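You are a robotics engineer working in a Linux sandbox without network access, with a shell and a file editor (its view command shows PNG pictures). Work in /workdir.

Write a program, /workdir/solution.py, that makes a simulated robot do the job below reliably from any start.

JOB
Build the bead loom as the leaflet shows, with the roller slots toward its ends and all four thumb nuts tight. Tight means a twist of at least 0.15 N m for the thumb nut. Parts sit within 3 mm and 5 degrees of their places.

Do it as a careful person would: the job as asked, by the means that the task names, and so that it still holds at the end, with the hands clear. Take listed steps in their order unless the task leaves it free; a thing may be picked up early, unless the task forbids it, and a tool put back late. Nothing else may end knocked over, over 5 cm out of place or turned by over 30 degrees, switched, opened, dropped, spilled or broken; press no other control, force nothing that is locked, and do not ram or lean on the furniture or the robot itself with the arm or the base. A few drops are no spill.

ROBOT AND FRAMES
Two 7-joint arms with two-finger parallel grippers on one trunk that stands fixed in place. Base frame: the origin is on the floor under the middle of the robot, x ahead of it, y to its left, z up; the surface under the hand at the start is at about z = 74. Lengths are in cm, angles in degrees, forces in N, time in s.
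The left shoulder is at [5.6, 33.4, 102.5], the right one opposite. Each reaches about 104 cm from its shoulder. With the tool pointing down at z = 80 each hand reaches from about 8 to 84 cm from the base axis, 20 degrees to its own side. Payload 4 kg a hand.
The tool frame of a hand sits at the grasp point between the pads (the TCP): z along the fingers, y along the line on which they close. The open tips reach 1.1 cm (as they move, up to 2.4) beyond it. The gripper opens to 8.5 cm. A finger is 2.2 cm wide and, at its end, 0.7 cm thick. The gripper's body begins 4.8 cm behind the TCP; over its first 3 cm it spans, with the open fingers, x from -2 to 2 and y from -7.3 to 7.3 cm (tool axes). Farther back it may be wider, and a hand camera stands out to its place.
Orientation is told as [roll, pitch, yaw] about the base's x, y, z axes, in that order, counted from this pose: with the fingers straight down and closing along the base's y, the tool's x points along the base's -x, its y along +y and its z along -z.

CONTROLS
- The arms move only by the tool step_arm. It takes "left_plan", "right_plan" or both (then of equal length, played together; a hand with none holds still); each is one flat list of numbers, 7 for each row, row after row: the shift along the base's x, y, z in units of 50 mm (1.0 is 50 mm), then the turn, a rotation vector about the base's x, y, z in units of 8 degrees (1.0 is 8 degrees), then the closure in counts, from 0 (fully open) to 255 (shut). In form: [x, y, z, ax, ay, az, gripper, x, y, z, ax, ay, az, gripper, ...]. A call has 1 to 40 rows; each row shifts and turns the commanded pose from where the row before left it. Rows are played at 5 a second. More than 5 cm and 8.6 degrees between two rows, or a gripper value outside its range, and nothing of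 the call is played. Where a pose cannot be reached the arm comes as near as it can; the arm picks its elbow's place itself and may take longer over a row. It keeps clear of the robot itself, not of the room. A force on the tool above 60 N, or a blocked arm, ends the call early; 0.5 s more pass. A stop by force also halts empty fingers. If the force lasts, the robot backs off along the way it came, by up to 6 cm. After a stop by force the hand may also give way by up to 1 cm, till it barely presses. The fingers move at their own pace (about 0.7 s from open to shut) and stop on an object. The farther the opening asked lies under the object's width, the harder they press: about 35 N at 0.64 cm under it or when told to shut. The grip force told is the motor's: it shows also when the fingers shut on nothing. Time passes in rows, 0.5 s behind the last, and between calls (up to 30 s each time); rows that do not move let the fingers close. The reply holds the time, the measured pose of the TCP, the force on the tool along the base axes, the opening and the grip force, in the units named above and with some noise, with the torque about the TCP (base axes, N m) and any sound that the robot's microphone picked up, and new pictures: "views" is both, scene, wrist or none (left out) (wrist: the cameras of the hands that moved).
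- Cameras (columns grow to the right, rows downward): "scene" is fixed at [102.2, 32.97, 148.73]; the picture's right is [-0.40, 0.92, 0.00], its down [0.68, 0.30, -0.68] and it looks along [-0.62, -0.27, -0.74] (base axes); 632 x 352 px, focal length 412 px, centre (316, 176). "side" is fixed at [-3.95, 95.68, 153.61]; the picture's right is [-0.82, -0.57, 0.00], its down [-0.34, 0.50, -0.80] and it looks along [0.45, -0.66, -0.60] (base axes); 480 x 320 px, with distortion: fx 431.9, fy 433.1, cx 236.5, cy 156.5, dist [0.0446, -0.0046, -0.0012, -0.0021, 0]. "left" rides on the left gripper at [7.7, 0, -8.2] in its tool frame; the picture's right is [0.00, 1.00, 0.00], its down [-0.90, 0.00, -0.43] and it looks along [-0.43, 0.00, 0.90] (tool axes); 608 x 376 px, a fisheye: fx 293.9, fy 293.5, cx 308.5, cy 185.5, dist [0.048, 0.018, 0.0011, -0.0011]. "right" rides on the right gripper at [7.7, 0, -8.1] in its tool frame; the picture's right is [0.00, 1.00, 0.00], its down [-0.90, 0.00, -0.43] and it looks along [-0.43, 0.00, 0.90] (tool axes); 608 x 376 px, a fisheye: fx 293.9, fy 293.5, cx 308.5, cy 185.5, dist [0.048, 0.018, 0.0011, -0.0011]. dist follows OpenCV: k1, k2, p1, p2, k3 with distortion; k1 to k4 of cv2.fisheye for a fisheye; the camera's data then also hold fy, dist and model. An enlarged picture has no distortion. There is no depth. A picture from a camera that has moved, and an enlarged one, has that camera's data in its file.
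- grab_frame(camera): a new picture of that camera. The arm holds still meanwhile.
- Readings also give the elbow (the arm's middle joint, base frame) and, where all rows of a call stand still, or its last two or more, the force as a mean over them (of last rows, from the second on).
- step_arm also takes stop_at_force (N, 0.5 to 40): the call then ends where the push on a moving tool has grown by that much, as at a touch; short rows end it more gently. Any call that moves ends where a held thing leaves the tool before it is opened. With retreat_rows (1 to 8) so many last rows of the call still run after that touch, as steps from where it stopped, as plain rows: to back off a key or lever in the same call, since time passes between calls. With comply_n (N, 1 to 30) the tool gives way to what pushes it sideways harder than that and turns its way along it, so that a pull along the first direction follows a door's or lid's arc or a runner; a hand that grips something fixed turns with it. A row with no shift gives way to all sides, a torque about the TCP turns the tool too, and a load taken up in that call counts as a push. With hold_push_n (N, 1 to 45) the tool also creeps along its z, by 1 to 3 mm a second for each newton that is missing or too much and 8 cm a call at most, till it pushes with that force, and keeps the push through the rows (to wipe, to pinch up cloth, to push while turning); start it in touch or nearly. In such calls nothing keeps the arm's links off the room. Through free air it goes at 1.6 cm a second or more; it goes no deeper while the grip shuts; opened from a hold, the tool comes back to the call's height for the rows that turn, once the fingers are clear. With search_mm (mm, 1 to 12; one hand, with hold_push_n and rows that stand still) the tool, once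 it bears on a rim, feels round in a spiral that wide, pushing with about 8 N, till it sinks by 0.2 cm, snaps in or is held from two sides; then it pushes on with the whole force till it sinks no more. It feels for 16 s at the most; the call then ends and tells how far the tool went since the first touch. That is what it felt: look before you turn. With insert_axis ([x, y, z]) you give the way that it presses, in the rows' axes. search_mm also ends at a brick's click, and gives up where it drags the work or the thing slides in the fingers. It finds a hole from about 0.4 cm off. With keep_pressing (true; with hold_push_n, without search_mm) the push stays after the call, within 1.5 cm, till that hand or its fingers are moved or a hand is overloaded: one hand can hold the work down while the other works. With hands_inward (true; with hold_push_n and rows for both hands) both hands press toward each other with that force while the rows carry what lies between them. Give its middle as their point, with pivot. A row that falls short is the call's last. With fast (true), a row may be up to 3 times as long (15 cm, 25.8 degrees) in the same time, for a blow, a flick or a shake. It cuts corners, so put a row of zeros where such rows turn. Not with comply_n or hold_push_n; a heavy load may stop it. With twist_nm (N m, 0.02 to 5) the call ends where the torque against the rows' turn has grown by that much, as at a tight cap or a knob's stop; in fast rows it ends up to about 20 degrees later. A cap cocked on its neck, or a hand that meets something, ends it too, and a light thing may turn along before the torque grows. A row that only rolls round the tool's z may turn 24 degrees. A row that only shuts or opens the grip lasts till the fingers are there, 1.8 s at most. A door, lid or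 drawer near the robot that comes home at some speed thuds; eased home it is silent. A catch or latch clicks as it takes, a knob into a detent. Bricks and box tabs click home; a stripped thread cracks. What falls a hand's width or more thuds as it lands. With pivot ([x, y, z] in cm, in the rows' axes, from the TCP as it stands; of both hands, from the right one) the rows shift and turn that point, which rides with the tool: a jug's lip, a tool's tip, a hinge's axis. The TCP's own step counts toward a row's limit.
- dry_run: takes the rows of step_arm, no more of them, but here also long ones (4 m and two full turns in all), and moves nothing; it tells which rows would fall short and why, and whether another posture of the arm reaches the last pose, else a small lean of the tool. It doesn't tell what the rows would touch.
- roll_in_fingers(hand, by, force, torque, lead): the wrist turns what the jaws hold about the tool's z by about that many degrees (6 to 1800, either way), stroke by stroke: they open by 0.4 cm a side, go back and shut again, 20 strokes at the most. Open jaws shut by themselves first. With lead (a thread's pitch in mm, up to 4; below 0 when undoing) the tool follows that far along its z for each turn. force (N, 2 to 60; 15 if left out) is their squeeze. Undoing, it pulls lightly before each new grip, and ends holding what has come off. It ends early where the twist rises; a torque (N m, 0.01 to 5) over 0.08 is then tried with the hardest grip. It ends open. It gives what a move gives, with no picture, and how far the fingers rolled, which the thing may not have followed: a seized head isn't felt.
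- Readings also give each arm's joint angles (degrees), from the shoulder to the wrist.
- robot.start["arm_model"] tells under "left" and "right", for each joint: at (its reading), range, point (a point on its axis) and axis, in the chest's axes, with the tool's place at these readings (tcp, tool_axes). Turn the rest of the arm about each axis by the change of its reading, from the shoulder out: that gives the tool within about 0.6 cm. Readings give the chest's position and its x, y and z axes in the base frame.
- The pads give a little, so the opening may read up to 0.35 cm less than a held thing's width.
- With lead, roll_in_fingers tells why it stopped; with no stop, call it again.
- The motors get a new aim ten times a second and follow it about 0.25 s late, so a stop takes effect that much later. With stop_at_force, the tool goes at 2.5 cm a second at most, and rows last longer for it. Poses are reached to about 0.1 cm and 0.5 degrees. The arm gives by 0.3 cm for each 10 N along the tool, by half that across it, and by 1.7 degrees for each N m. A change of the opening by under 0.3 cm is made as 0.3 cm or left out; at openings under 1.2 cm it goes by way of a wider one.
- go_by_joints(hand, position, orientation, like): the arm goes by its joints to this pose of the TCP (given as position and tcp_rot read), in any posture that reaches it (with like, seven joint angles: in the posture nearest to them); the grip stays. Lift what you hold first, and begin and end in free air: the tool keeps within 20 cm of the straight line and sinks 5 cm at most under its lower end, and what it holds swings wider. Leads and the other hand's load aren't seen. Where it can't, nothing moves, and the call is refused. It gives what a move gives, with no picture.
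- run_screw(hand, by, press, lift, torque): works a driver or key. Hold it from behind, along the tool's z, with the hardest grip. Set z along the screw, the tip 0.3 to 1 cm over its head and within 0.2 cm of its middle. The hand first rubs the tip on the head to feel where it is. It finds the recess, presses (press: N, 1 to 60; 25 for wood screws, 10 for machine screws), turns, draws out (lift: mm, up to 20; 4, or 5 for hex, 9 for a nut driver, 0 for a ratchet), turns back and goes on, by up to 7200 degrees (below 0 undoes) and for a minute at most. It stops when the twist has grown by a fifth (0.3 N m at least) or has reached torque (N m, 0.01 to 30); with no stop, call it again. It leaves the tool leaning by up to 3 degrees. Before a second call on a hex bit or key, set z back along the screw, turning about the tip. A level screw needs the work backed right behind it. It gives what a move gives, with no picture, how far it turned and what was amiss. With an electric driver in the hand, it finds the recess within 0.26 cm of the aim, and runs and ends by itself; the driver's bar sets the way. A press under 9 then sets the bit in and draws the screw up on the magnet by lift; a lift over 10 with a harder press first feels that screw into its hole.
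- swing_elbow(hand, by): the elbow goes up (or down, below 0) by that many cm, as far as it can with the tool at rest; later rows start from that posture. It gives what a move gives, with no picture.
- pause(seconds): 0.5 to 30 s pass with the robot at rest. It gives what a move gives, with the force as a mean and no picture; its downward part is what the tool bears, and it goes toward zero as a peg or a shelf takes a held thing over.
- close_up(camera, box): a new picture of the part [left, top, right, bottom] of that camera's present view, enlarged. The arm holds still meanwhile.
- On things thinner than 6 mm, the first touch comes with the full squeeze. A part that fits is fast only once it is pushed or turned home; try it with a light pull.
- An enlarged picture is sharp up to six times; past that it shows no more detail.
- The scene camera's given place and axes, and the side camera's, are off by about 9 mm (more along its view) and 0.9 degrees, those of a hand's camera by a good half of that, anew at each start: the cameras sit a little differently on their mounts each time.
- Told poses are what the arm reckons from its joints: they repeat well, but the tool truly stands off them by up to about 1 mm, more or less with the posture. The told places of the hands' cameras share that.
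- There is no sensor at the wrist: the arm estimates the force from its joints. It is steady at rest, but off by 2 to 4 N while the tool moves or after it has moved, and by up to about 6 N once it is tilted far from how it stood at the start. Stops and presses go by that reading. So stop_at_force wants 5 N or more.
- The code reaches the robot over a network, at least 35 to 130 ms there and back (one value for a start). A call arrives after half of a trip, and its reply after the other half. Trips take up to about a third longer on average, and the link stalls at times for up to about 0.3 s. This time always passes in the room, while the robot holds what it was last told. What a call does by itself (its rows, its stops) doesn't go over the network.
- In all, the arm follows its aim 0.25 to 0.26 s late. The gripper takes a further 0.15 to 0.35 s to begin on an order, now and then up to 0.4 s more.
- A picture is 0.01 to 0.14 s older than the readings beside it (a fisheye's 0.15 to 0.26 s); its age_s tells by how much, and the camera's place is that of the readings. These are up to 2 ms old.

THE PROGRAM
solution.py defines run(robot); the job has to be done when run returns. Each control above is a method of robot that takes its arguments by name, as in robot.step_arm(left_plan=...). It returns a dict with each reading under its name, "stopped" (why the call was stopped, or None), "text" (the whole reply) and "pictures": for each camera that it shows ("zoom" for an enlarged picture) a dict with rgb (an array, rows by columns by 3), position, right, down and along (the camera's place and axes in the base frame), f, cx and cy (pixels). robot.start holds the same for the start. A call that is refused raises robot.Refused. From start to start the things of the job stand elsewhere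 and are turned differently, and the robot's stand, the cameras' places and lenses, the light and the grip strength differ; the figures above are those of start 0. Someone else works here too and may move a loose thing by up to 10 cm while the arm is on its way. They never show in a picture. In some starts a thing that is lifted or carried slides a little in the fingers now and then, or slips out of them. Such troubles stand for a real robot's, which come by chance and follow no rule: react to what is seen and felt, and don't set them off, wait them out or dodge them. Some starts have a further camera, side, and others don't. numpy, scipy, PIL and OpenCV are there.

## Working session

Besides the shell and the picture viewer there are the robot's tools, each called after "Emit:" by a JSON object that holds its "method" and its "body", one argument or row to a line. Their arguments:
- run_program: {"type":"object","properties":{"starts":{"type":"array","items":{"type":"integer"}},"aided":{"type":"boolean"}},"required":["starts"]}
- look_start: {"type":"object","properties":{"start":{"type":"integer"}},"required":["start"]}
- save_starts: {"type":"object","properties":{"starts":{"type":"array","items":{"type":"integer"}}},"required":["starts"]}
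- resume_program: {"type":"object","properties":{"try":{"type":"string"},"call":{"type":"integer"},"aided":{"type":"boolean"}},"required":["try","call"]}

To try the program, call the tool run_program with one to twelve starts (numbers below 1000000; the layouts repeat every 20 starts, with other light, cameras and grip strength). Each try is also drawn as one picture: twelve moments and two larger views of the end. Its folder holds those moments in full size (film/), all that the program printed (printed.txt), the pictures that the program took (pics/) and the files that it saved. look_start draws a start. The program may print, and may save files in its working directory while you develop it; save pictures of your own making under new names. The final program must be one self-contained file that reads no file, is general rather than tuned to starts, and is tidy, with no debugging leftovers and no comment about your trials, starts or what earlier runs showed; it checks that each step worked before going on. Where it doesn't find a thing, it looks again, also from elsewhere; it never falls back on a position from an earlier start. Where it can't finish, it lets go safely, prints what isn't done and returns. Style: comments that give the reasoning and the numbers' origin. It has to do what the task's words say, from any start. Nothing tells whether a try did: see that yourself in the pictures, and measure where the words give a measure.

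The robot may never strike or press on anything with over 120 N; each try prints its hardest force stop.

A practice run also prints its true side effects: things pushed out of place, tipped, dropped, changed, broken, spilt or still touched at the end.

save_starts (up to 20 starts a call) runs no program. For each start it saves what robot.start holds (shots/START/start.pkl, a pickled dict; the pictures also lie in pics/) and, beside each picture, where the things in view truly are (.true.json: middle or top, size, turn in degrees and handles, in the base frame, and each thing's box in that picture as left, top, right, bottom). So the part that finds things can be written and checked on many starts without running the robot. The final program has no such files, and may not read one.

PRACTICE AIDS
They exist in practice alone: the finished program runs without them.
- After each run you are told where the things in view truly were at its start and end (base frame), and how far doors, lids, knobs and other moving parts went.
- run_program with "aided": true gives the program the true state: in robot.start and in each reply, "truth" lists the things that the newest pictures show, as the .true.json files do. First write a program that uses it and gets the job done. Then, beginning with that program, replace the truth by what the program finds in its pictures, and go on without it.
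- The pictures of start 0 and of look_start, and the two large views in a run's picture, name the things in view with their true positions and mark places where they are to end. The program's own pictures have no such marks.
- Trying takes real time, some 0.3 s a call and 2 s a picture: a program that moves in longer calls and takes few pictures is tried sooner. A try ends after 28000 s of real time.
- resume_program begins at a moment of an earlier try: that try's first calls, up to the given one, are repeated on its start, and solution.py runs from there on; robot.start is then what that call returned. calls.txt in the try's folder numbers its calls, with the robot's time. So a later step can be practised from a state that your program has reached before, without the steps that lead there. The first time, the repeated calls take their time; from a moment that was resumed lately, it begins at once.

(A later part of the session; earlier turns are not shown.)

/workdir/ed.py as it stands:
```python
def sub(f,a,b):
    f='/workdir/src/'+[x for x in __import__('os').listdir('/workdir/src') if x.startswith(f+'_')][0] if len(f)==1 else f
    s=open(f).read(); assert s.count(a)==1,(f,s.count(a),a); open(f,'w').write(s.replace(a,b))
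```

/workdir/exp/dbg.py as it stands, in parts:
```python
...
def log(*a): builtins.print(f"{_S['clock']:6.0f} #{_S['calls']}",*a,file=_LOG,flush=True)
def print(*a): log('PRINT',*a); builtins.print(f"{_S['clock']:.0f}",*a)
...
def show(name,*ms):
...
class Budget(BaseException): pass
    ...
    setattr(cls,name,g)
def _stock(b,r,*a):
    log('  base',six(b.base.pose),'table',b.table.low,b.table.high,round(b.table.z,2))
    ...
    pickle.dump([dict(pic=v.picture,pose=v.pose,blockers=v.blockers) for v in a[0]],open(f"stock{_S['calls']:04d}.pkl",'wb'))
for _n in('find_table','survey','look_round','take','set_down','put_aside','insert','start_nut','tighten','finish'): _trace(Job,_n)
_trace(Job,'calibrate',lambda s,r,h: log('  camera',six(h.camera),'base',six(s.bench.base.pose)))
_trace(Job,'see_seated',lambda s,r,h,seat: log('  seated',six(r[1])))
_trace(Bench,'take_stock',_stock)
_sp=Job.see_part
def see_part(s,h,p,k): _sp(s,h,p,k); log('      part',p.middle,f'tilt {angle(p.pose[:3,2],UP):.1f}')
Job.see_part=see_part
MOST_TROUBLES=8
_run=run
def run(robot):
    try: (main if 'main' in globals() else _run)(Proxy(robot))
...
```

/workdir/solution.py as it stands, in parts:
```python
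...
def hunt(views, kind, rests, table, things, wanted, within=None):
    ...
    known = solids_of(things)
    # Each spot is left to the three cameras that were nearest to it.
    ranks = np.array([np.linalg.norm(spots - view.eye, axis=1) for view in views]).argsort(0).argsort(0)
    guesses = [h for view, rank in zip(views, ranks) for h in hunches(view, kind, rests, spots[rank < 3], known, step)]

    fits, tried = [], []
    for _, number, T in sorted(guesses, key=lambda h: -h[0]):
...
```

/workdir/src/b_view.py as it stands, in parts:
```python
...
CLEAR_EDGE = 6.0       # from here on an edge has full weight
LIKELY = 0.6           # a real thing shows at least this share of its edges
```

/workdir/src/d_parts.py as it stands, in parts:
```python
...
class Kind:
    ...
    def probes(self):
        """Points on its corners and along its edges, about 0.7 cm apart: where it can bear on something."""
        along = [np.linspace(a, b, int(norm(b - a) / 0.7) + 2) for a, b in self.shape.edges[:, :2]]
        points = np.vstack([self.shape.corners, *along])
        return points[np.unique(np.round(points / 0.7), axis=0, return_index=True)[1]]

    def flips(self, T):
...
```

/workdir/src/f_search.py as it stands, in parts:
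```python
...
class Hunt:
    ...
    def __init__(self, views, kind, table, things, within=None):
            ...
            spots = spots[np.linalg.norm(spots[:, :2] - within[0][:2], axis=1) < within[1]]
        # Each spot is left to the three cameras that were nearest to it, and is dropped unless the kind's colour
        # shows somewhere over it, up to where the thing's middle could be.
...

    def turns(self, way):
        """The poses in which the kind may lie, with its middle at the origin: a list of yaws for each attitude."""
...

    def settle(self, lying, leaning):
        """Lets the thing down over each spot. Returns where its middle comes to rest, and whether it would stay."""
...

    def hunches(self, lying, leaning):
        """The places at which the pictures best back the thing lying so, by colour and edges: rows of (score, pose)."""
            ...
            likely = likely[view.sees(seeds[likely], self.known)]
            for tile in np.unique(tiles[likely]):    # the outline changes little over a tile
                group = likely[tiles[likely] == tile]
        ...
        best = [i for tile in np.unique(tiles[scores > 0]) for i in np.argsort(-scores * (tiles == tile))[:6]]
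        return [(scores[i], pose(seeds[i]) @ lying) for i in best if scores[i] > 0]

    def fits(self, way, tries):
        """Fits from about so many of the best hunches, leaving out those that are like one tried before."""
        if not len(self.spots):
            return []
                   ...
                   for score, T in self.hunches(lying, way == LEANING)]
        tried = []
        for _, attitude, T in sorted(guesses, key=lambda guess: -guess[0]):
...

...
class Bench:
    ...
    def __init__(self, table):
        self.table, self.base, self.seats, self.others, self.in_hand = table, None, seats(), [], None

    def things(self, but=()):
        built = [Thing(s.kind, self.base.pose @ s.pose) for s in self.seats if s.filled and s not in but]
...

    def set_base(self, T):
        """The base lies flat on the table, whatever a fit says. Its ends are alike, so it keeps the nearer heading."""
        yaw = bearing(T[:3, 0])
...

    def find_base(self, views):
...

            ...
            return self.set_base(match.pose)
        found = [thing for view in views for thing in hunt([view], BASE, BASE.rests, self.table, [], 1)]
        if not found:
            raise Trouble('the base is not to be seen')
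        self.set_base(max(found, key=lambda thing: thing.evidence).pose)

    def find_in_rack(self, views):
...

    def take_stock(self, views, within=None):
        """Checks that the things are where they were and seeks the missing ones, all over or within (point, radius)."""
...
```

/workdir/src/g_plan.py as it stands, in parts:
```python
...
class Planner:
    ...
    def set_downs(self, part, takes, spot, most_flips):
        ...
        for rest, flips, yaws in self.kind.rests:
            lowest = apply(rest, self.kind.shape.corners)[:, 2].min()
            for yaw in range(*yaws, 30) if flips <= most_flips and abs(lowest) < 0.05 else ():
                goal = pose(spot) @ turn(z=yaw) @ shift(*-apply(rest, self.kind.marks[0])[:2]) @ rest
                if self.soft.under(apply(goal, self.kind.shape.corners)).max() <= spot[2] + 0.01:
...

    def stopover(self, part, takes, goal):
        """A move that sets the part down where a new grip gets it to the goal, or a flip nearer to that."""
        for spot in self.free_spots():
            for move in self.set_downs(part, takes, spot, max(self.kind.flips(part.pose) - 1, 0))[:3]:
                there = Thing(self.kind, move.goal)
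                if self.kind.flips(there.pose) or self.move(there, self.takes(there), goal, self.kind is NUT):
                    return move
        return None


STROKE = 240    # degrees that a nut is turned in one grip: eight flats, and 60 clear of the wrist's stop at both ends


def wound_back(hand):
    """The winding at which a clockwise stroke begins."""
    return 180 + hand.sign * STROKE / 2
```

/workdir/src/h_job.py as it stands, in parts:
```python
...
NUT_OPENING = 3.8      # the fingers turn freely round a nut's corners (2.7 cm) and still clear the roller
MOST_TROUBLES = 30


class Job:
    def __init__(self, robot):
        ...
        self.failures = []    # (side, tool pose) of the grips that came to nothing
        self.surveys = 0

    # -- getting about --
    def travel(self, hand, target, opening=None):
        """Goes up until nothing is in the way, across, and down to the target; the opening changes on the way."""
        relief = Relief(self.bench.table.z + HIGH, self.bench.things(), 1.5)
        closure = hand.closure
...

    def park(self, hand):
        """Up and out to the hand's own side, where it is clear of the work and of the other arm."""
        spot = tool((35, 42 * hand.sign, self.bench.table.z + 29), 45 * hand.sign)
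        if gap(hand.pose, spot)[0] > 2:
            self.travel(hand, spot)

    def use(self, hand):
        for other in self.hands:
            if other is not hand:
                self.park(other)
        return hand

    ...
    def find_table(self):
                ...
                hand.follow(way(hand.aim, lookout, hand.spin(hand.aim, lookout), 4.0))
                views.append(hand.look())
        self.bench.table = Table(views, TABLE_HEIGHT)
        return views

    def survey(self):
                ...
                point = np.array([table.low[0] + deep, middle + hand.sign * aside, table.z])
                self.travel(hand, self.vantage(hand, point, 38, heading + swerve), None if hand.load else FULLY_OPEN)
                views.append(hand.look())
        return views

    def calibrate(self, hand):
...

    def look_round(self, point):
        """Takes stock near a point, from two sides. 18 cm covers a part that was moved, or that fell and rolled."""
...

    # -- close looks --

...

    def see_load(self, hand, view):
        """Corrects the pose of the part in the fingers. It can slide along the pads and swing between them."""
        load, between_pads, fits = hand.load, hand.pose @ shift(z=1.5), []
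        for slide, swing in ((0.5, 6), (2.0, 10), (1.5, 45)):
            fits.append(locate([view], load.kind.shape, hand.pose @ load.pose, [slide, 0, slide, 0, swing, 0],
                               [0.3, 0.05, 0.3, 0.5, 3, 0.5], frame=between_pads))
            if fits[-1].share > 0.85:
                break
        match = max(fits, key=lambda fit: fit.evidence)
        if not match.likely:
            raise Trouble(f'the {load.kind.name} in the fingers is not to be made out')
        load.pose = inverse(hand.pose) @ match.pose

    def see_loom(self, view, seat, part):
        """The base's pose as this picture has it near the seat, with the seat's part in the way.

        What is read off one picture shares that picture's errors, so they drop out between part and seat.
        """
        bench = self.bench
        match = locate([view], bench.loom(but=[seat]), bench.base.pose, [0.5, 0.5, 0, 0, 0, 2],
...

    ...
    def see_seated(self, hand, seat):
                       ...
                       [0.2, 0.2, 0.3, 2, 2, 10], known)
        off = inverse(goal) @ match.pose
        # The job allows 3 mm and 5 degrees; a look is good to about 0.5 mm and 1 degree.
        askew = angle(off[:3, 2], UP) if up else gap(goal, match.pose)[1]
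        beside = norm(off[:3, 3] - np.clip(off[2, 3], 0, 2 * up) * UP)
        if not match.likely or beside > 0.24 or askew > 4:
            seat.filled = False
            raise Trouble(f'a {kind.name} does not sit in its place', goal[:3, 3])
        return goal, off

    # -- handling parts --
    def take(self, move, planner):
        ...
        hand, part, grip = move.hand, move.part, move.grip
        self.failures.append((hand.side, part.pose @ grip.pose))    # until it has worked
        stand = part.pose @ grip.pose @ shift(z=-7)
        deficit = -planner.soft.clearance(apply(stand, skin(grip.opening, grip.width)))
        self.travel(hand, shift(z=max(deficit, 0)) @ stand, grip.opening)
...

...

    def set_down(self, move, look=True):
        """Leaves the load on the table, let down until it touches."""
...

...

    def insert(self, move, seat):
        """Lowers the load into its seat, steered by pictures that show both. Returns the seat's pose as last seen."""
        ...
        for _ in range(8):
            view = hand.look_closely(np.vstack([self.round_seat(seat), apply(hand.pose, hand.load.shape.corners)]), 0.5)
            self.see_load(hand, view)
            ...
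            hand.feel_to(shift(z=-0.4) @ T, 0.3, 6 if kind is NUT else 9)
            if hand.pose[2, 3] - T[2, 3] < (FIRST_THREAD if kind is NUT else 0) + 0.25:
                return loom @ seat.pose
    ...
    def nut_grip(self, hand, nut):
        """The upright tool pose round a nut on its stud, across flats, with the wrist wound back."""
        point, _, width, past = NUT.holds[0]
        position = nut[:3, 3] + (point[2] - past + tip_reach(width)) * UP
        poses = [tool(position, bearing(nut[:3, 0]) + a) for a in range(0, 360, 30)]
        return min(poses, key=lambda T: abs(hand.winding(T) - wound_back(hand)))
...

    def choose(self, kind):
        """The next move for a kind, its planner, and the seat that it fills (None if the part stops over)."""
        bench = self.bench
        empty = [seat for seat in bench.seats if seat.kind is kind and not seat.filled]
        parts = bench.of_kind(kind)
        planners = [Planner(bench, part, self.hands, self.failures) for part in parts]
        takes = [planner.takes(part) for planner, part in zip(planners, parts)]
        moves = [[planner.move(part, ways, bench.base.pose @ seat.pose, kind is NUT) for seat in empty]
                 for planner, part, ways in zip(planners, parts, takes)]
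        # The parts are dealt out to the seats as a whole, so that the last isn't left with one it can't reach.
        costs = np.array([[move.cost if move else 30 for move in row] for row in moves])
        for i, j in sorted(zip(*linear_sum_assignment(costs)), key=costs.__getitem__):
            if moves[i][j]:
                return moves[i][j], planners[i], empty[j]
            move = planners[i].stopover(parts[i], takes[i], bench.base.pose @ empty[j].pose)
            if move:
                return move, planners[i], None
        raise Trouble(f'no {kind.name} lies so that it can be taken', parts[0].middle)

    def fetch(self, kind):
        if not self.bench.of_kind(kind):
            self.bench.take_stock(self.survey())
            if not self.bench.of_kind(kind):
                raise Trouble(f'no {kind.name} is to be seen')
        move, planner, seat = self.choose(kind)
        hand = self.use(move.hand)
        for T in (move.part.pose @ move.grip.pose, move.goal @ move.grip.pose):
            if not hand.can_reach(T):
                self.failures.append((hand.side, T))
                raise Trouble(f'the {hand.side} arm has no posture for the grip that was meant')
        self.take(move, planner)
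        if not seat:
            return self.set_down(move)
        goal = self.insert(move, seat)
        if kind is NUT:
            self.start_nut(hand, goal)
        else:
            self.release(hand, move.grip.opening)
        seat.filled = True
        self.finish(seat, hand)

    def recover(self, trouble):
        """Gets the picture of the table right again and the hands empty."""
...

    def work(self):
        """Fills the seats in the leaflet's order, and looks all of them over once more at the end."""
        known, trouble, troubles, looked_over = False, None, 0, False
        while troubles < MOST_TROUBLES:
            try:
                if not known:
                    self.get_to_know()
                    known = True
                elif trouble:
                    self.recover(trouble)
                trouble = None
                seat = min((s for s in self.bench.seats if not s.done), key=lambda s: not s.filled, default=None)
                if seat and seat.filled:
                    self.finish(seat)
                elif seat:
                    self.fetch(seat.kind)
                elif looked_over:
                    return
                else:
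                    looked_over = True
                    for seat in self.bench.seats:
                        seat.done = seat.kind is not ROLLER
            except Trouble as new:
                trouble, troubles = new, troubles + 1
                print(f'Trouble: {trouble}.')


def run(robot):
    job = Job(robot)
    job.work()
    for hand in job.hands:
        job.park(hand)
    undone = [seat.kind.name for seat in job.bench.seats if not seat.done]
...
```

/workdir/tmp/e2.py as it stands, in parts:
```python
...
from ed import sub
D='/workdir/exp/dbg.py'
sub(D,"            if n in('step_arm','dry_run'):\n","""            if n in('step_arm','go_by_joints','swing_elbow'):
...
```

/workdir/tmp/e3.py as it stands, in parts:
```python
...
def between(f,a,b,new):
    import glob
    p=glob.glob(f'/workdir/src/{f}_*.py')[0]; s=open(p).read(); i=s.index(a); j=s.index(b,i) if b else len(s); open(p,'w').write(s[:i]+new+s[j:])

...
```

```bash
cd /workdir; cat >> ed.py <<'EOF'
def between(f,a,b,new):
    import glob
    p=glob.glob(f'/workdir/src/{f}_*.py')[0] if len(f)==1 else f; s=open(p).read(); assert s.count(a)==1,(a,s.count(a)); i=s.index(a); j=s.index(b,i+1) if b else len(s); open(p,'w').write(s[:i]+new+s[j:])
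EOF
cat > tmp/e4.py <<'EOF'
import sys,re; sys.path.insert(0,'/workdir')
from ed import sub,between
sub('b',"LIKELY = 0.6           # a real thing shows at least this share of its edges\n","LIKELY = 0.6           # a real thing shows at least this share of its edges\nSURE = 0.82            # and a wrong pose less than this\n")
sub('f',"""        self.table, self.base, self.seats, self.others, self.in_hand = table, None, seats(), [], None
""","""        self.table, self.base, self.seats, self.others, self.in_hand = table, None, seats(), [], None
        self.phantoms = []    # what was taken for a part until it was seen from nearby
""")
sub('f',"""    def set_base(self, T):
""","""    def open_seats(self, kind):
        \"\"\"The empty seats of a kind, if it is that kind's turn.\"\"\"
        empty = [seat for seat in self.seats if not seat.filled]
        return [seat for seat in empty if seat.kind is kind is empty[0].kind]

    def set_base(self, T):
""")
sub('f',"""        found = [thing for view in views for thing in hunt([view], BASE, BASE.rests, self.table, [], 1)]
        if not found:
            raise Trouble('the base is not to be seen')
        self.set_base(max(found, key=lambda thing: thing.evidence).pose)
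""","""        fits = [fit for view in views for fit in Hunt([view], BASE, self.table, []).fits(UPRIGHT, 10)]
        if not fits:
            raise Trouble('the base is not to be seen')
        self.set_base(max(fits, key=lambda fit: fit.evidence).pose)
""")
between('f',"    def take_stock(",None,'''    def seek(self, views, kind, wanted, within, guesses=()):
        """Up to wanted things of a kind that stand upright; if it is their turn, however they may have fallen."""
        hunt = Hunt(views, kind, self.table, self.things(), within)
        landings = [self.base.pose @ seat.landing for seat in self.open_seats(kind)] if self.stocked else []
        fits = hunt.confirmed([*guesses, *landings]) + hunt.fits(UPRIGHT, 6 * wanted + 4)
        if landings:
            fits += hunt.fits(FALLEN, 6 * wanted + 16)
            if len(hunt.best([fit for fit in fits if fit.share > SURE], wanted)) < wanted:
                fits += hunt.fits(LEANING, 60)
        phantoms = [thing.middle for thing in self.phantoms if thing.kind is kind]
        return hunt.best([fit for fit in fits if all(norm(Thing(kind, fit.pose).middle - p) > 1.5 for p in phantoms)], wanted)

    def inspect(self, views, part):
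        """Finds how a part in doubt truly lies. One that has dropped right into a seat has filled it."""
        self.others.remove(part)
        found = self.seek(views, part.kind, 1, (part.middle, part.kind.radius / 2 + 1.5), [part.pose])
        if not found:
            self.phantoms.append(part)
            raise Trouble(f'what looked like a {part.kind.name} is none', part.middle)
        for seat in self.open_seats(part.kind):
            beside, askew = seat.misfit(inverse(self.base.pose) @ found[0].pose)
            if beside < 0.2 and askew < 3:
                seat.filled = True
                return
        self.others += found

    def take_stock(self, views, within=None):
        """Checks that the things are where they were and seeks the missing ones, all over or within (point, radius)."""
        def concerned(thing):
            return within is None or norm((thing.middle - within[0])[:2]) < within[1] and thing.kind is not LEAFLET
        if not self.base or concerned(self.base):
            self.find_base(views)
        gone = []
        for thing in list(filter(concerned, self.others)):
            known = solids_of(self.things(but=[thing]))
            match = confirm(views, thing, known, 0.6)
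            if not match and watching(views, thing, known):
                self.others.remove(thing)
                gone.append(thing)
            elif match and norm(Thing(thing.kind, match.pose).middle - thing.middle) > 0.5:
                thing.pose, thing.in_doubt = match.pose, True
        for kind in (LEAFLET, RACK, REST):
            if self.missing(kind):    # one that isn't found again still has to be kept clear of
                self.others += self.seek(views, kind, 1, within) or [thing for thing in gone if thing.kind is kind]
        self.find_in_rack(views)
        # The kind whose turn it is comes last: once the others are known, they can't be taken for a fallen one.
        for kind in sorted((COMB, ROLLER, NUT, CHEEK), key=lambda kind: bool(self.open_seats(kind))):
            if self.missing(kind):
                found = self.seek(views, kind, self.missing(kind), within)
                self.others += [Thing(kind, thing.pose, in_doubt=self.stocked) for thing in found]
        self.stocked = True
''')
sub('f',"        self.phantoms = [] ","        self.stocked = False    # until the first stock is taken nothing has been touched, so nothing has fallen\n        self.phantoms = [] ")

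# ---- planner
between('g',"    def stopover(","STROKE = 240",'''    def stopover(self, part, takes, goal):
        """A move that sets the part down where a new grip gets it to the goal, or a flip nearer to that.

        If it can't be flipped from where it lies, it is first carried as it is to a place with more room.
        """
        flips = self.kind.flips(part.pose)
        for most_flips, spot in product(sorted({max(flips - 1, 0), flips}), list(self.free_spots())):
            for move in self.set_downs(part, takes, spot, most_flips)[:4]:
                there = Thing(self.kind, move.goal)
                ways, left = self.takes(there), self.kind.flips(there.pose)
                if self.move(there, ways, goal, self.kind is NUT) or left and self.set_downs(there, ways, spot, left - 1):
                    return move
        return None


''')
sub('g',"""            lowest = apply(rest, self.kind.shape.corners)[:, 2].min()
            for yaw in range(*yaws, 30) if flips <= most_flips and abs(lowest) < 0.05 else ():
""","""            lowest = apply(rest, self.kind.shape.corners)[:, 2].min()
            for yaw in range(*yaws, 30) if flips <= most_flips and abs(lowest) < 0.05 else ():
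""")

# ---- job
sub('h',"""        spot = tool((35, 42 * hand.sign, self.bench.table.z + 29), 45 * hand.sign)
        if gap(hand.pose, spot)[0] > 2:
            self.travel(hand, spot)

    def use(self, hand):
        for other in self.hands:
            if other is not hand:
                self.park(other)
""","""        spot = tool((42, 45 * hand.sign, self.bench.table.z + 29), 45 * hand.sign)
        if gap(hand.pose, spot)[0] > 2:
            self.travel(hand, spot)
        hand.untangle()

    def use(self, hand):
        for other in self.hands:
            if other is not hand or hand.tangled and not hand.load:
                self.park(other)
""")
sub('h',"""                views.append(hand.look())
        self.bench.table = Table""","""                views.append(hand.look())
            hand.untangle()
        self.bench.table = Table""")
sub('h',"""                self.travel(hand, self.vantage(hand, point, 38, heading + swerve), None if hand.load else FULLY_OPEN)
                views.append(hand.look())
        return views
""","""                self.travel(hand, self.vantage(hand, point, 38, heading + swerve), FULLY_OPEN)
                views.append(hand.look())
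        return views
""")
between('h',"    def look_round(","    # -- close looks",'''    def views_round(self, point, radius, distance):
        """Enlarged pictures of all within a radius of a point, from three sides that differ from time to time."""
        hand, views = self.hand_for(point), []
        self.rounds += 1
        for heading in np.array([20, 115, 210]) + 25 * (self.rounds % 4):
            self.travel(hand, self.vantage(hand, point, distance, heading, 12), FULLY_OPEN)
            views.append(hand.look_closely(circle(*point, radius), 1))
            views[-1].blockers += hand.load.shape.moved(hand.pose).solids if hand.load else []
        return views

    def look_round(self, point):
        """Takes stock near a point. 18 cm covers a part that was moved, or that fell and rolled."""
        point = np.r_[point[:2], self.bench.table.z]
        self.bench.take_stock(self.views_round(point, 18, 34), (point, 18))

''')
sub('h',"        self.surveys = 0\n","        self.surveys = self.rounds = 0\n")
sub('h',"""        \"\"\"Goes up until nothing is in the way, across, and down to the target; the opening changes on the way.\"\"\"
""","""        \"\"\"Goes up until nothing is in the way, across, and down to the target. An empty hand opens on the way.\"\"\"
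        opening = None if hand.load else opening
""")
between('h',"    def see_load(","    def see_loom(",'''    def see_load(self, hand, view):
        """Corrects the pose of the part in the fingers, and looks farther afield as long as the fit is not sure.

        The part may have slid down along the pads, which are 3.75 cm long, and it may have swung between them.
        """
        load, pinch, spread = hand.load, hand.pose @ shift(z=1.5), [0.3, 0.05, 0.3, 0.5, 3, 0.5]
        held = hand.pose @ load.pose
        fits = [locate([view], load.kind.shape, held, [0.5, 0, 0.5, 0, 6, 0], spread, frame=pinch)]
        for swings in ((-10, 0, 10), range(-90, 91, 10)):
            if max(fit.share for fit in fits) < SURE:
                fits += [refine([view], load.kind.shape, pinch @ nudge([x, 0, z, 0, a, 0]) @ inverse(pinch) @ held, spread,
                                0.3, frame=pinch)
                         for x, z, a in product(np.arange(-1.5, 1.6, 0.5), np.arange(-1, 3.6, 0.5), swings)]
        match = max(fits, key=lambda fit: fit.evidence)
        if not match.likely:
            raise Trouble(f'the {load.kind.name} in the fingers is not to be made out')
        load.pose = inverse(hand.pose) @ match.pose

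''')
sub('h',"""        off = inverse(goal) @ match.pose
        # The job allows 3 mm and 5 degrees; a look is good to about 0.5 mm and 1 degree.
        askew = angle(off[:3, 2], UP) if up else gap(goal, match.pose)[1]
        beside = norm(off[:3, 3] - np.clip(off[2, 3], 0, 2 * up) * UP)
""","""        # The job allows 3 mm and 5 degrees; a look is good to about 0.5 mm and 1 degree.
        beside, askew = seat.misfit(inverse(loom) @ match.pose)
""")
sub('h',"        return goal, off\n","        return goal, inverse(goal) @ match.pose\n")
sub('h',"""        self.failures.append((hand.side, part.pose @ grip.pose))    # until it has worked
""","""        self.failures.append((hand.side, part.pose @ grip.pose))    # until it has worked
        part.in_doubt = True
""")
between('h',"    def set_down(","    def insert(",'''    def set_down(self, move):
        """Leaves the load on the table, let down until it touches. How it then lies has to be seen."""
        hand, kind = move.hand, move.hand.load.kind
        T = move.goal @ inverse(hand.load.pose)
        self.travel(hand, shift(z=5) @ T)    # higher than it can have slid
        with suppress(Trouble):              # if it can't be set down as planned, it is set down as it hangs
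            self.see_load(hand, hand.look_closely(apply(hand.pose, hand.load.shape.corners), 3))
            T = self.tool_for(hand, move.goal)
        hand.go(shift(z=max(hand.aim[2, 3] - T[2, 3], 2)) @ T, 1.0)
        hand.feel_to(shift(z=-1) @ T, 0.4, 7)
        self.bench.others.append(Thing(kind, move.goal, in_doubt=True))
        self.release(hand, move.grip.opening)

    def put_aside(self, hand):
        """Frees the hand of a part that it can't go on with: on the nearest good spot, upright if that can be."""
        part = Thing(hand.load.kind, hand.pose @ hand.load.pose)
        width = round(hand.load_width, 1)
        grip = Grip(inverse(hand.load.pose), apply(inverse(hand.load.pose), UP), width, width + 1.2, 0)
        planner = Planner(self.bench, part, [hand], self.failures)
        spots = list(planner.free_spots())
        for flips, spot in product(range(3), spots):
            for move in planner.set_downs(part, {hand: [(grip, 0)]}, spot, flips)[:3]:
                if hand.can_reach(move.goal @ grip.pose):
                    return self.set_down(move)
        if not spots:
            raise Trouble(f'there is no room to set a {part.kind.name} down')
        hanging = tool(spots[0], bearing(spots[0] - hand.shoulder) + 90 * hand.sign) @ hand.load.pose
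        goal = shift(z=spots[0][2] - apply(hanging, part.kind.shape.corners)[:, 2].min()) @ hanging
        return self.set_down(Move(hand, part, grip, goal, 0))

''')
sub('h',"apply(hand.pose, hand.load.shape.corners)]), 0.5)","apply(hand.pose, hand.load.shape.corners)]), 0.5)")
sub('h',"            if hand.pose[2, 3] - T[2, 3] < (FIRST_THREAD if kind is NUT else 0) + 0.25:","            if hand.pose[2, 3] - T[2, 3] < 0.25:")
sub('h',"""        point, _, width, past = NUT.holds[0]
        position = nut[:3, 3] + (point[2] - past + tip_reach(width)) * UP
""","""        position = nut[:3, 3] + (0.95 + tip_reach(NUT_FLATS)) * UP    # the tips pass 0.25 over the comb's spring
""")
between('h',"    def choose(","    def recover(",'''    def choose(self, kind):
        """The next move for a kind, its planner, and the seat that it fills (None if the part stops over)."""
        bench = self.bench
        empty, parts = bench.open_seats(kind), bench.of_kind(kind)
        goals = [bench.base.pose @ seat.landing for seat in empty]
        planners = [Planner(bench, part, self.hands, self.failures) for part in parts]
        takes = [planner.takes(part) for planner, part in zip(planners, parts)]
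        moves = [[planner.move(part, ways, goal, kind is NUT) for goal in goals]
                 for planner, part, ways in zip(planners, parts, takes)]
        # The parts are dealt out to the seats as a whole, so that the last isn't left with one it can't reach.
        # One that has fallen on the base goes first, since it may lie in the way of another.
        costs = np.array([[move.cost if move else 30 for move in row] for row in moves])
        on_base = [Relief(0, [bench.base]).under(part.shape.corners).any() for part in parts]
        for i, j in sorted(zip(*linear_sum_assignment(costs)), key=lambda pair: (not on_base[pair[0]], costs[pair])):
            if moves[i][j]:
                return moves[i][j], planners[i], empty[j]
            move = planners[i].stopover(parts[i], takes[i], goals[j])
            if move:
                return move, planners[i], None
        for part in parts:
            part.in_doubt = True
        raise Trouble(f'no {kind.name} lies so that it can be taken')

    def fetch(self, kind):
        """Does the next thing that brings a part of this kind nearer to its seat."""
        bench = self.bench
        if bench.missing(kind) and not (self.searched and bench.of_kind(kind)):
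            if self.searched:
                bench.phantoms.clear()    # one of them may have been wronged
            self.searched = True
            bench.take_stock(self.survey())
            if not bench.of_kind(kind):
                raise Trouble(f'no {kind.name} is to be seen')
        for part in bench.of_kind(kind):
            if part.in_doubt:
                return bench.inspect(self.views_round(part.middle, kind.radius + 3, 24), part)
        move, planner, seat = self.choose(kind)
        hand = self.use(move.hand)
        for T in (move.part.pose @ move.grip.pose, move.goal @ move.grip.pose):
            if not hand.can_reach(T):
                self.failures.append((hand.side, T))
                raise Trouble(f'the {hand.side} arm has no posture for the grip that was meant')
        self.searched = False
        self.take(move, planner)
        if not seat:
            return self.set_down(move)
        goal = self.insert(move, seat)
        if kind is NUT:
            self.start_nut(hand, goal)
        else:
            self.release(hand, move.grip.opening)
        seat.filled = True
        return self.finish(seat, hand)

''')
sub('h',"        self.surveys = self.rounds = 0\n","        self.surveys = self.rounds = 0\n        self.searched = False    # whether the whole table was searched since a part was last taken\n")
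between('h',"    def work(","def run(",'''    def work(self):
        """Fills the seats in the leaflet's order, and looks the rollers over once more: nothing holds them down."""
        known, trouble, looked_over, patience, most_done = False, None, False, PATIENCE, 0
        while patience > 0:
            patience -= 1
            try:
                if not known:
                    self.get_to_know()
                    known = True
                elif trouble:
                    self.recover(trouble)
                trouble = None
                seat = min((s for s in self.bench.seats if not s.done), key=lambda s: not s.filled, default=None)
                if seat and seat.filled:
                    self.finish(seat)
                elif seat:
                    self.fetch(seat.kind)
                elif looked_over:
                    return
                else:
                    looked_over = True
                    for seat in self.bench.seats:
                        seat.done = seat.kind is not ROLLER
            except Trouble as new:
                trouble = new
                print(f'Trouble: {trouble}.')
            done = sum(seat.done for seat in self.bench.seats)
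            if done > most_done:
                most_done, patience = done, PATIENCE


''')
sub('h',"MOST_TROUBLES = 30\n","PATIENCE = 40          # steps without a further seat done, before it gives up\n")
D='/workdir/exp/dbg.py'
sub(D,"MOST_TROUBLES=8\n","PATIENCE=16\n")
between(D,"def _stock(","for _n in(",'''def _line(t): return f'{t.kind.name} {t.middle} yaw {bearing(t.pose[:3,0]):.0f} up {t.pose[2,:3]}'+(' ?' if t.in_doubt else '')
def _dump(name,b,views,**k):
    pickle.dump(dict(views=[dict(pic=dict(v.picture,rgb=cv2.imencode('.png',v.rgb)[1]),pose=v.pose,blockers=v.blockers) for v in views],table=b.table.__dict__,base=b.base and b.base.pose,
        seats=[(s.filled,s.done) for s in b.seats],others=[(t.kind.name,t.pose,t.in_doubt) for t in b.others],in_hand=b.in_hand and b.in_hand.name,stocked=b.stocked,truth=_S['truth'],**k),open(f"{name}{_S['calls']:04d}.pkl",'wb'))
def _truth(name):
    for t in _S['truth']:
        if name.split()[-1] in t['name'] and 'rack' not in t['name'] and 'rest' not in t['name']: log('      TRUE',t['name'],t['centre'],t.get('yaw'),t.get('size'))
_ts=Bench.take_stock
def take_stock(b,views,within=None):
    _dump('stock',b,views,within=within); old=list(b.others); t0=time.time(); _ts(b,views,within)
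    log('take_stock',f'{time.time()-t0:.0f}s base',six(b.base.pose),'table',b.table.low,b.table.high,round(b.table.z,2),'missing',[k.name for k in(LEAFLET,RACK,REST,CHEEK,ROLLER,COMB,NUT) if b.missing(k)])
    for t in old:
        if t not in b.others: log('    gone',_line(t))
    for t in b.others:
        if t not in old: log('    new',_line(t))
    for k in(CHEEK,ROLLER,COMB,NUT):
        if old and b.open_seats(k): _truth(k.name)
Bench.take_stock=take_stock
_in=Bench.inspect
def inspect(b,views,part):
    _dump('insp',b,views,part=b.others.index(part)); old=list(b.others); t0=time.time(); log('inspect',_line(part))
    _in(b,views,part)
    for t in b.others:
        if t not in old:
            m=confirm(views,t,solids_of(b.things(but=[t])),0.2)
            log(f'    is {time.time()-t0:.0f}s',_line(t),m and f'sh {m.share:.2f} d{show("inspect",m):03d}')
Bench.inspect=inspect
''')
sub(D,"_trace(Bench,'take_stock',_stock)\n","")
open('/workdir/exp/drop.py','w').write('''

# ======== fault injection ========
_R=np.random.default_rng(); _D=dict(n=0,armed=None)
_travel=Job.travel; _insert=Job.insert; _play=Hand.play
def insert(s,move,seat):
    k=seat.kind
    if k.name in _D['kinds'] and _D.setdefault(k.name,0)<_D['most'] and _R.random()<_D['p']:
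        _D[k.name]+=1; _D['armed']=int(_R.integers(0,26))
    try: return _insert(s,move,seat)
    finally: _D['armed']=None
def play(h,rows,**o):
    a=_D['armed']
    if a is None or not h.load: return _play(h,rows,**o)
    if a>=len(rows)-1:
        _D['armed']=max(a-len(rows)+1,0); return _play(h,rows,**o)
    _D['armed']=None; name=h.load.kind.name; h.load=None
    rows=rows[:a+5]; plan=np.array(h.plan_of(rows)[h.side+'_plan']).reshape(-1,7); plan[a:,6]=255*(1-(h.width+0.7)/FULLY_OPEN)
    h.read(h.robot.step_arm(**{h.side+'_plan':plan[:40].ravel().tolist()})); h.aim=h.pose; h.grip(h.width+.2); h.grip(0)
    raise Trouble(f'INJECTED {name} at {h.pose[:3,3]}',h.pose[:3,3])
Job.insert=insert; Hand.play=play
_work=Job.fetch
def fetch(s,kind):
    if kind.name==_D.get('stop'): raise Budget()
    return _work(s,kind)
Job.fetch=fetch
def main(robot):
    _R.bit_generator.state=np.random.default_rng(int(abs(robot.start['left_position'][0])*1000)+SEED).bit_generator.state
    _run(robot)
''')
EOF
python3 tmp/e4.py; cat > dv.py <<'EOF'
import glob,pickle,os,numpy as np,cv2,time
from mont import mont
from truth import truth
g={}
exec(compile(''.join(open(f).read() for f in sorted(glob.glob('/workdir/src/[a-y]_*.py'))),'src','exec'),g)
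globals().update({k:v for k,v in g.items() if not k.startswith('__')})
np.set_printoptions(precision=2,suppress=True,linewidth=200)
def six(T): return np.r_[T[:3,3],Rotation.from_matrix(T[:3,:3]).as_rotvec(degrees=True)]
KINDS={k.name:k for k in(BASE,RACK,REST,LEAFLET,CHEEK,ROLLER,COMB,NUT)}
def load(f):
    d=pickle.load(open(f,'rb'))
    views=[View(dict(v['pic'],rgb=cv2.imdecode(v['pic']['rgb'],1)),v['pose'],v['blockers']) for v in d['views']]
    t=Table.__new__(Table); t.__dict__=d['table']; b=Bench(t); b.base=Thing(BASE,d['base'])
    for s,(f_,dn) in zip(b.seats,d['seats']): s.filled,s.done=f_,dn
    b.others=[Thing(KINDS[n],T,q) for n,T,q in d['others']]; b.in_hand=KINDS.get(d['in_hand']); b.stocked=d['stocked']
    return b,views,d
def line(t): return f'{t.kind.name} {t.middle} yaw {bearing(t.pose[:3,0]):.0f} up {t.pose[2,:3]}'+(' ?' if t.in_doubt else '')
def overlay(views,things,known=()):
    ims=[]
    for v in views:
        im=v.rgb[:,:,::-1].copy()
        for t in things:
            o=Outline(v,t.kind.shape,t.pose,known); W=int(round(max(.05*o.scale,2))); off,w=o.match(W)
            for q,k,ww in zip(o.pixels,off,w): cv2.circle(im,(int(q[0]),int(q[1])),1,(0,255,0) if ww>0 and abs(k)<.65*W else (0,0,255),-1)
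        ims.append(im)
    return ims
EOF
cat > tmp/reg.py <<'EOF'
import sys,re; sys.path.insert(0,'/workdir')
from dv import *
for i in sys.argv[1:]:
    f=sorted(glob.glob(f'/workdir/runs/019_start{i}/stock*.pkl'))[0]
    views=[View(v['pic'],v['pose'],v['blockers']) for v in pickle.load(open(f,'rb'))]
    L=open(f'/workdir/runs/019_start{i}/log.txt').read(); m=re.search(r'base \[([^\]]*)\] table \[(.*?)\] \[(.*?)\] ([\d.]+)',L)
    t=Table(views,float(m[4])); t.low,t.high=np.array(m[2].split(),float),np.array(m[3].split(),float)
    b=Bench(t); t0=time.time(); b.find_base(views[:2]); print('base',six(b.base.pose),m[1],time.time()-t0); b.set_base(nudge(np.array(m[1].split(),float)))
    t0=time.time(); b.take_stock(views); T=truth(int(i))
    print(i,f'{time.time()-t0:.0f}s',len(b.others),[(x.kind.name,round(min([norm((x.middle-np.array(q['centre']))[:2]) for q in T if x.kind.name.split()[-1] in q['name']]+[99]),1)) for x in b.others])
EOF
python3 tmp/reg.py 0 1 2 3 5 9
```

```text
base [59.64  7.7  73.88  0.    0.   89.73] 59.15  7.86 73.88  0.    0.   90.03 4.26140570640564
0 95s 15 [('leaflet', 99), ('cheek rack', 0.1), ('roller rest', 0.0), ('cheek', 0.1), ('cheek', 0.1), ('cheek', 0.1), ('cheek', 0.2), ('comb', 0.1), ('comb', 1.8), ('roller', 0.1), ('roller', 0.1), ('thumb nut', 0.1), ('thumb nut', 0.1), ('thumb nut', 0.1), ('thumb nut', 0.0)]
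base [62.06  1.26 73.94  0.    0.   80.  ] 62.12  1.23 73.94  0.    0.   79.97 4.620835304260254
1 91s 15 [('leaflet', 99), ('cheek rack', 0.1), ('roller rest', 0.1), ('cheek', 0.1), ('cheek', 0.0), ('cheek', 0.1), ('cheek', 0.0), ('comb', 0.1), ('comb', 0.2), ('roller', 0.1), ('roller', 0.1), ('thumb nut', 0.1), ('thumb nut', 0.1), ('thumb nut', 0.1), ('thumb nut', 0.0)]
base [51.59  8.92 74.03  0.    0.   89.89] 51.53  8.94 74.03  0.    0.   90.08 6.185086250305176
2 73s 15 [('leaflet', 14.0), ('cheek rack', 0.1), ('roller rest', 0.1), ('cheek', 0.1), ('cheek', 0.1), ('cheek', 0.1), ('cheek', 0.0), ('comb', 0.1), ('comb', 0.1), ('roller', 0.1), ('roller', 0.1), ('thumb nut', 0.0), ('thumb nut', 0.0), ('thumb nut', 0.1), ('thumb nut', 0.2)]
base [46.43  3.96 74.    0.    0.   90.03] 46.59  4.07 74.    0.    0.   90.   3.391989231109619
3 76s 15 [('leaflet', 13.9), ('cheek rack', 0.2), ('roller rest', 0.0), ('cheek', 0.2), ('cheek', 0.2), ('cheek', 0.2), ('cheek', 0.2), ('comb', 0.1), ('comb', 0.1), ('roller', 0.1), ('roller', 0.1), ('thumb nut', 0.0), ('thumb nut', 0.0), ('thumb nut', 0.1), ('thumb nut', 0.1)]
base [59.05 -0.75 74.02  0.    0.   66.7 ] 59.04 -0.78 74.02  0.    0.   66.8  4.412309646606445
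5 74s 15 [('leaflet', 14.1), ('cheek rack', 0.0), ('roller rest', 0.1), ('cheek', 0.1), ('cheek', 0.0), ('cheek', 0.0), ('cheek', 0.0), ('comb', 0.1), ('comb', 0.1), ('roller', 0.1), ('roller', 0.1), ('thumb nut', 0.1), ('thumb nut', 0.1), ('thumb nut', 0.1), ('thumb nut', 0.1)]
base [44.05 12.26 74.03  0.    0.   97.91] 43.99 12.25 74.03  0.    0.   98.03 4.026162385940552
9 88s 15 [('leaflet', 99), ('cheek rack', 0.1), ('roller rest', 0.1), ('cheek', 0.1), ('cheek', 0.1), ('cheek', 0.1), ('cheek', 0.0), ('comb', 0.1), ('comb', 0.1), ('roller', 0.0), ('roller', 0.0), ('thumb nut', 0.1), ('thumb nut', 0.1), ('thumb nut', 0.1), ('thumb nut', 0.1)]
```

```bash
cd /workdir; cat > tmp/reg2.py <<'EOF'
import sys,re,cProfile,pstats; sys.path.insert(0,'/workdir')
from dv import *
i=0
f=sorted(glob.glob(f'/workdir/runs/019_start{i}/stock*.pkl'))[0]
views=[View(v['pic'],v['pose'],v['blockers']) for v in pickle.load(open(f,'rb'))]
L=open(f'/workdir/runs/019_start{i}/log.txt').read(); m=re.search(r'base \[([^\]]*)\] table \[(.*?)\] \[(.*?)\] ([\d.]+)',L)
t=Table(views,float(m[4])); t.low,t.high=np.array(m[2].split(),float),np.array(m[3].split(),float)
b=Bench(t); b.set_base(nudge(np.array(m[1].split(),float)))
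_f=Hunt.fits
def fits(s,way,tries):
    t0=time.time(); r=_f(s,way,tries); print(s.kind.name,way,len(s.spots),f'{time.time()-t0:.1f}s')
    if s.kind is COMB:
        for x in r: print('   ',line(Thing(s.kind,x.pose)),round(x.share,2),x.count)
    return r
Hunt.fits=fits
cProfile.run('b.take_stock(views)','/tmp/p'); pstats.Stats('/tmp/p').sort_stats('tottime').print_stats(8)
print([len(k.probes) for k in (CHEEK,ROLLER,COMB,NUT)])
EOF
python3 tmp/reg2.py | cut -c1-150
```

```text
leaflet 0 6708 13.0s
cheek rack 0 4764 5.5s
roller rest 0 4764 6.3s
comb 0 2504 3.9s
    comb [ 44.7  -13.31  74.31] yaw 168 up [-0.  0.  1.] 0.83 164
    comb [39.09  7.09 74.57] yaw 29 up [-0.01  0.01  1.  ] 0.73 162
    comb [ 44.68 -13.92  74.36] yaw -3 up [-0.   -0.03  1.  ] 0.61 165
    comb [40.29  8.16 74.37] yaw 23 up [ 0.02 -0.01  1.  ] 0.6 168
    comb [37.75  6.34 74.58] yaw 29 up [-0.01  0.    1.  ] 0.64 157
    comb [43.03  9.23 74.59] yaw 29 up [-0.01 -0.03  1.  ] 0.63 156
roller 0 33228 71.6s
thumb nut 0 9587 4.2s
Sun Dec 27 20:09:53 2026    /tmp/p

         19392674 function calls (19392486 primitive calls) in 106.927 seconds

   Ordered by: internal time
   List reduced from 326 to 8 due to restriction <8>

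   ncalls  tottime  percall  cumtime  percall filename:lineno(function)
    16864   11.372    0.001   21.122    0.001 src:181(hidden)
      255    9.796    0.038   13.555    0.053 src:978(cells)
      189    7.789    0.041   24.123    0.128 src:1050(settle)
    33398    7.426    0.000    7.426    0.000 {method 'reduceat' of 'numpy.ufunc' objects}
    55934    7.160    0.000   14.997    0.000 src:241(image_of)
   246401    7.058    0.000    7.058    0.000 {method 'reduce' of 'numpy.ufunc' objects}
    14684    3.607    0.000   12.737    0.001 src:107(moved)


[109, 174, 88, 37]
```

```bash
cd /workdir; cat > tmp/e5.py <<'EOF'
import sys,re; sys.path.insert(0,'/workdir')
from ed import sub,between
between('f',"        # Each spot is left to the three","    def turns(","""        # Each spot is left to the three cameras that were nearest to it.
        self.spots = spots
        self.watched = np.array([np.linalg.norm(spots - view.eye, axis=1) for view in views]).argsort(0).argsort(0) < 3

""")
between('f',"    def settle(","    def hunches(",'''    def tinted(self, height):
        """For each view the spots over which it shows the kind's colour, at this height over the table or a bearer."""
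        raised = self.floor.under(self.spots) - self.spots[:, 2]
        beside = np.array([(0, 0, 0), *oblong((-0.45, 0.45), (-0.45, 0.45), 0)])    # the middle itself may glint
        shown = np.zeros_like(self.watched)
        for view, mine, row in zip(self.views, self.watched, shown):
            for which, lift in ((mine, 0), (mine & (raised > 0), 1)):
                middles = self.spots[which] + (height + lift * raised[which, None]) * UP
                hit = view.shows(self.kind.colour, middles[:, None] + beside).any(1)
                hit[hit] = view.sees(middles[hit], self.known)
                row[which] |= hit
        return shown

    def settle(self, spots, lying, leaning):
        """Lets the thing down over each spot. Returns where its middle comes to rest, and whether it would stay."""
        probes = apply(lying, self.kind.probes)
        cells = self.floor.cells(spots[:, None] + probes)
        heights = (self.floor.heights[cells] - probes[:, 2]).max(1)
        stays = np.ones(len(heights), bool)
        if leaning:    # seen from any side, something has to bear it beyond its middle
            touching = heights[:, None] + probes[:, 2] < self.props.heights[cells] + 0.3
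            stays = (touching.astype(np.float32) @ (probes[:, :2] @ circle(0, 0, 0, 1, 8)[:, :2].T > -0.3)).all(1)
        return np.c_[spots[:, :2], heights], stays

''')
between('f',"    def hunches(","            for tile in np.unique(tiles[likely])",'''    def hunches(self, lying, shown, leaning):
        """The places at which the pictures best back the thing lying so, by colour and edges: rows of (score, pose)."""
        kind, spots = self.kind, self.spots[shown.any(0)]
        seeds, stays = self.settle(spots, lying, leaning)
        scores = np.zeros(len(seeds))
        tiles = np.floor(seeds / max(8, kind.radius)) @ [10000, 100, 1]
        for view, mine in zip(self.views, shown[:, shown.any(0)]):
            likely = np.flatnonzero(mine & stays)
            likely = likely[view.shows(kind.colour, seeds[likely, None] + apply(lying, kind.marks)).mean(1) >= 0.55]
''')
between('f',"        if not len(self.spots):","        tried = []","""        guesses = []
        for attitude, yaws in enumerate(self.turns(way)):
            shown = self.tinted(-apply(yaws[0], self.kind.probes)[:, 2].min())
            guesses += [(score, attitude, T) for lying in yaws for score, T in self.hunches(lying, shown, way == LEANING)]
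""")
sub('d','''        """Points on its corners and along its edges, about 0.7 cm apart: where it can bear on something."""
        along = [np.linspace(a, b, int(norm(b - a) / 0.7) + 2) for a, b in self.shape.edges[:, :2]]
        points = np.vstack([self.shape.corners, *along])
        return points[np.unique(np.round(points / 0.7), axis=0, return_index=True)[1]]
''','''        """Where it can bear on something: its corners, and for a part also points along its edges, 0.8 cm apart."""
        along = [np.linspace(a, b, int(norm(b - a) / 0.8) + 2) for a, b in self.shape.edges[:, :2] if self.holds]
        points = np.vstack([self.shape.corners, *along])
        return points[np.unique(np.round(points / 0.8), axis=0, return_index=True)[1]]
''')
sub('f',"return [(scores[i], pose(seeds[i]) @ lying) for i in best if scores[i] > 0]","return [(scores[i], pose(seeds[i]) @ lying) for i in best if scores[i] > 0]")
EOF
python3 tmp/e5.py; python3 tmp/reg2.py | cut -c1-150; python3 - <<'EOF'
import sys; sys.path.insert(0,'/workdir')
from dv import *
for k in (CHEEK,ROLLER,COMB,NUT,LEAFLET,RACK): print(k.name,[round(apply(r,k.probes)[:,2].min(),2) for r,_,_ in k.rests])
EOF
```

```text
leaflet 0 18612 12.4s
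cheek rack 0 18612 5.0s
roller rest 0 18612 5.3s
comb 0 74636 4.2s
    comb [ 44.7  -13.31  74.31] yaw 168 up [-0.  0.  1.] 0.83 164
    comb [39.09  7.09 74.57] yaw 29 up [-0.01  0.01  1.  ] 0.73 162
    comb [ 44.68 -13.92  74.36] yaw -3 up [-0.   -0.03  1.  ] 0.61 165
    comb [40.29  8.16 74.37] yaw 23 up [ 0.02 -0.01  1.  ] 0.6 168
    comb [37.75  6.34 74.58] yaw 29 up [-0.01  0.    1.  ] 0.64 157
    comb [43.03  9.23 74.59] yaw 29 up [-0.01 -0.03  1.  ] 0.63 156
roller 0 74636 45.2s
thumb nut 0 74636 4.4s
Sun Dec 27 20:11:34 2026    /tmp/p

         19136443 function calls (19136247 primitive calls) in 77.451 seconds

   Ordered by: internal time
   List reduced from 327 to 8 due to restriction <8>

   ncalls  tottime  percall  cumtime  percall filename:lineno(function)
    15371    7.073    0.000   13.820    0.001 src:181(hidden)
   241391    5.802    0.000    5.802    0.000 {method 'reduce' of 'numpy.ufunc' objects}
    54156    5.772    0.000   11.900    0.000 src:241(image_of)
    30682    4.811    0.000    4.811    0.000 {method 'reduceat' of 'numpy.ufunc' objects}
      255    3.960    0.016    5.546    0.022 src:978(cells)
      189    3.686    0.020    9.528    0.050 src:1057(settle)
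    14624    3.477    0.000   12.314    0.001 src:107(moved)


[95, 129, 72, 33]
cheek [np.float64(0.0), np.float64(-0.0), np.float64(-0.0), np.float64(0.0), np.float64(0.0)]
roller [np.float64(-0.0), np.float64(0.0)]
comb [np.float64(0.0), np.float64(0.0), np.float64(0.0), np.float64(-0.07), np.float64(0.0)]
thumb nut [np.float64(0.0), np.float64(-0.0), np.float64(0.01), np.float64(0.0)]
leaflet [np.float64(-0.15)]
cheek rack [np.float64(0.0)]
```

```bash
cd /workdir; cat > tmp/reg3.py <<'EOF'
exec(open('/workdir/tmp/reg2.py').read().split('_f=Hunt')[0])
T=shift(40.7,8.0,73.88)@turn(z=29); th=Thing(COMB,T)
m=confirm(views,th,[],0.7); print(m.share,line(Thing(COMB,m.pose)))
vs=watching(views,th,[])
ims=[]
for v,im in zip(vs,overlay(vs,[Thing(COMB,m.pose)])):
    c=v.project(th.middle[None])[0].astype(int); sl=np.s_[max(c[1]-60,0):c[1]+60,max(c[0]-70,0):c[0]+70]
    ims+=[im[sl],np.dstack([v.tints['teal'][sl]*255]*3).astype(np.uint8)]
    print(v.shows('teal',apply(m.pose,COMB.marks)),v.sees(apply(m.pose,COMB.marks)))
cv2.imwrite('/workdir/tmp/m.png',mont(ims,2,420))
h=Hunt(views,COMB,t,b.things())
G=[]
for yaws in h.turns(UPRIGHT):
    sh=h.tinted(0.5)
    for l in yaws: G+=h.hunches(l,sh,False)
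G.sort(key=lambda x:-x[0])
for s,T in G[:25]: print(round(s,2),line(Thing(COMB,T)))
EOF
python3 tmp/reg3.py
```

```text
0.9041095972061157 comb [40.82  8.   74.63] yaw 29 up [-0.   -0.03  1.  ]
[ True  True  True  True  True  True  True] [ True  True  True  True  True  True  True]
[ True  True  True  True  True  True  True] [ True  True  True  True  True  True  True]
[False False  True  True False  True False] [False False  True  True False  True False]
1.87 comb [ 44.9  -13.3   74.38] yaw 167 up [0. 0. 1.]
1.78 comb [ 44.55 -13.3   74.38] yaw 167 up [0. 0. 1.]
1.58 comb [ 45.25 -13.3   74.38] yaw 167 up [0. 0. 1.]
1.49 comb [ 44.2  -13.3   74.38] yaw 167 up [0. 0. 1.]
1.44 comb [ 44.9  -13.3   74.38] yaw 173 up [0. 0. 1.]
1.44 comb [ 44.9  -13.65  74.38] yaw 162 up [0. 0. 1.]
1.41 comb [ 44.9  -13.3   74.38] yaw 162 up [0. 0. 1.]
1.41 comb [ 44.9  -13.65  74.38] yaw 167 up [0. 0. 1.]
1.4 comb [ 44.55 -13.3   74.38] yaw 173 up [0. 0. 1.]
1.4 comb [ 44.9  -13.65  74.38] yaw 173 up [0. 0. 1.]
1.4 comb [ 45.6  -13.3   74.38] yaw 167 up [0. 0. 1.]
1.37 comb [ 44.55 -13.65  74.38] yaw 173 up [0. 0. 1.]
1.37 comb [38.95  7.   74.38] yaw 28 up [0. 0. 1.]
1.37 comb [ 44.55 -13.65  74.38] yaw 162 up [0. 0. 1.]
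1.36 comb [ 44.55 -14.    74.38] yaw 156 up [0. 0. 1.]
1.35 comb [ 44.55 -14.    74.38] yaw 178 up [0. 0. 1.]
1.35 comb [39.3   7.35 74.38] yaw 28 up [0. 0. 1.]
1.35 comb [ 45.25 -13.3   74.38] yaw 173 up [0. 0. 1.]
1.34 comb [ 44.9  -14.    74.38] yaw 178 up [0. 0. 1.]
1.34 comb [ 44.55 -14.35  74.38] yaw 156 up [0. 0. 1.]
1.34 comb [ 44.9  -14.    74.38] yaw 0 up [0. 0. 1.]
1.33 comb [40.35  8.4  74.38] yaw 22 up [0. 0. 1.]
1.32 comb [ 44.9  -12.95  74.38] yaw 173 up [0. 0. 1.]
1.32 comb [ 44.55 -13.3   74.38] yaw 162 up [0. 0. 1.]
1.32 comb [ 44.55 -14.    74.38] yaw 0 up [0. 0. 1.]
```

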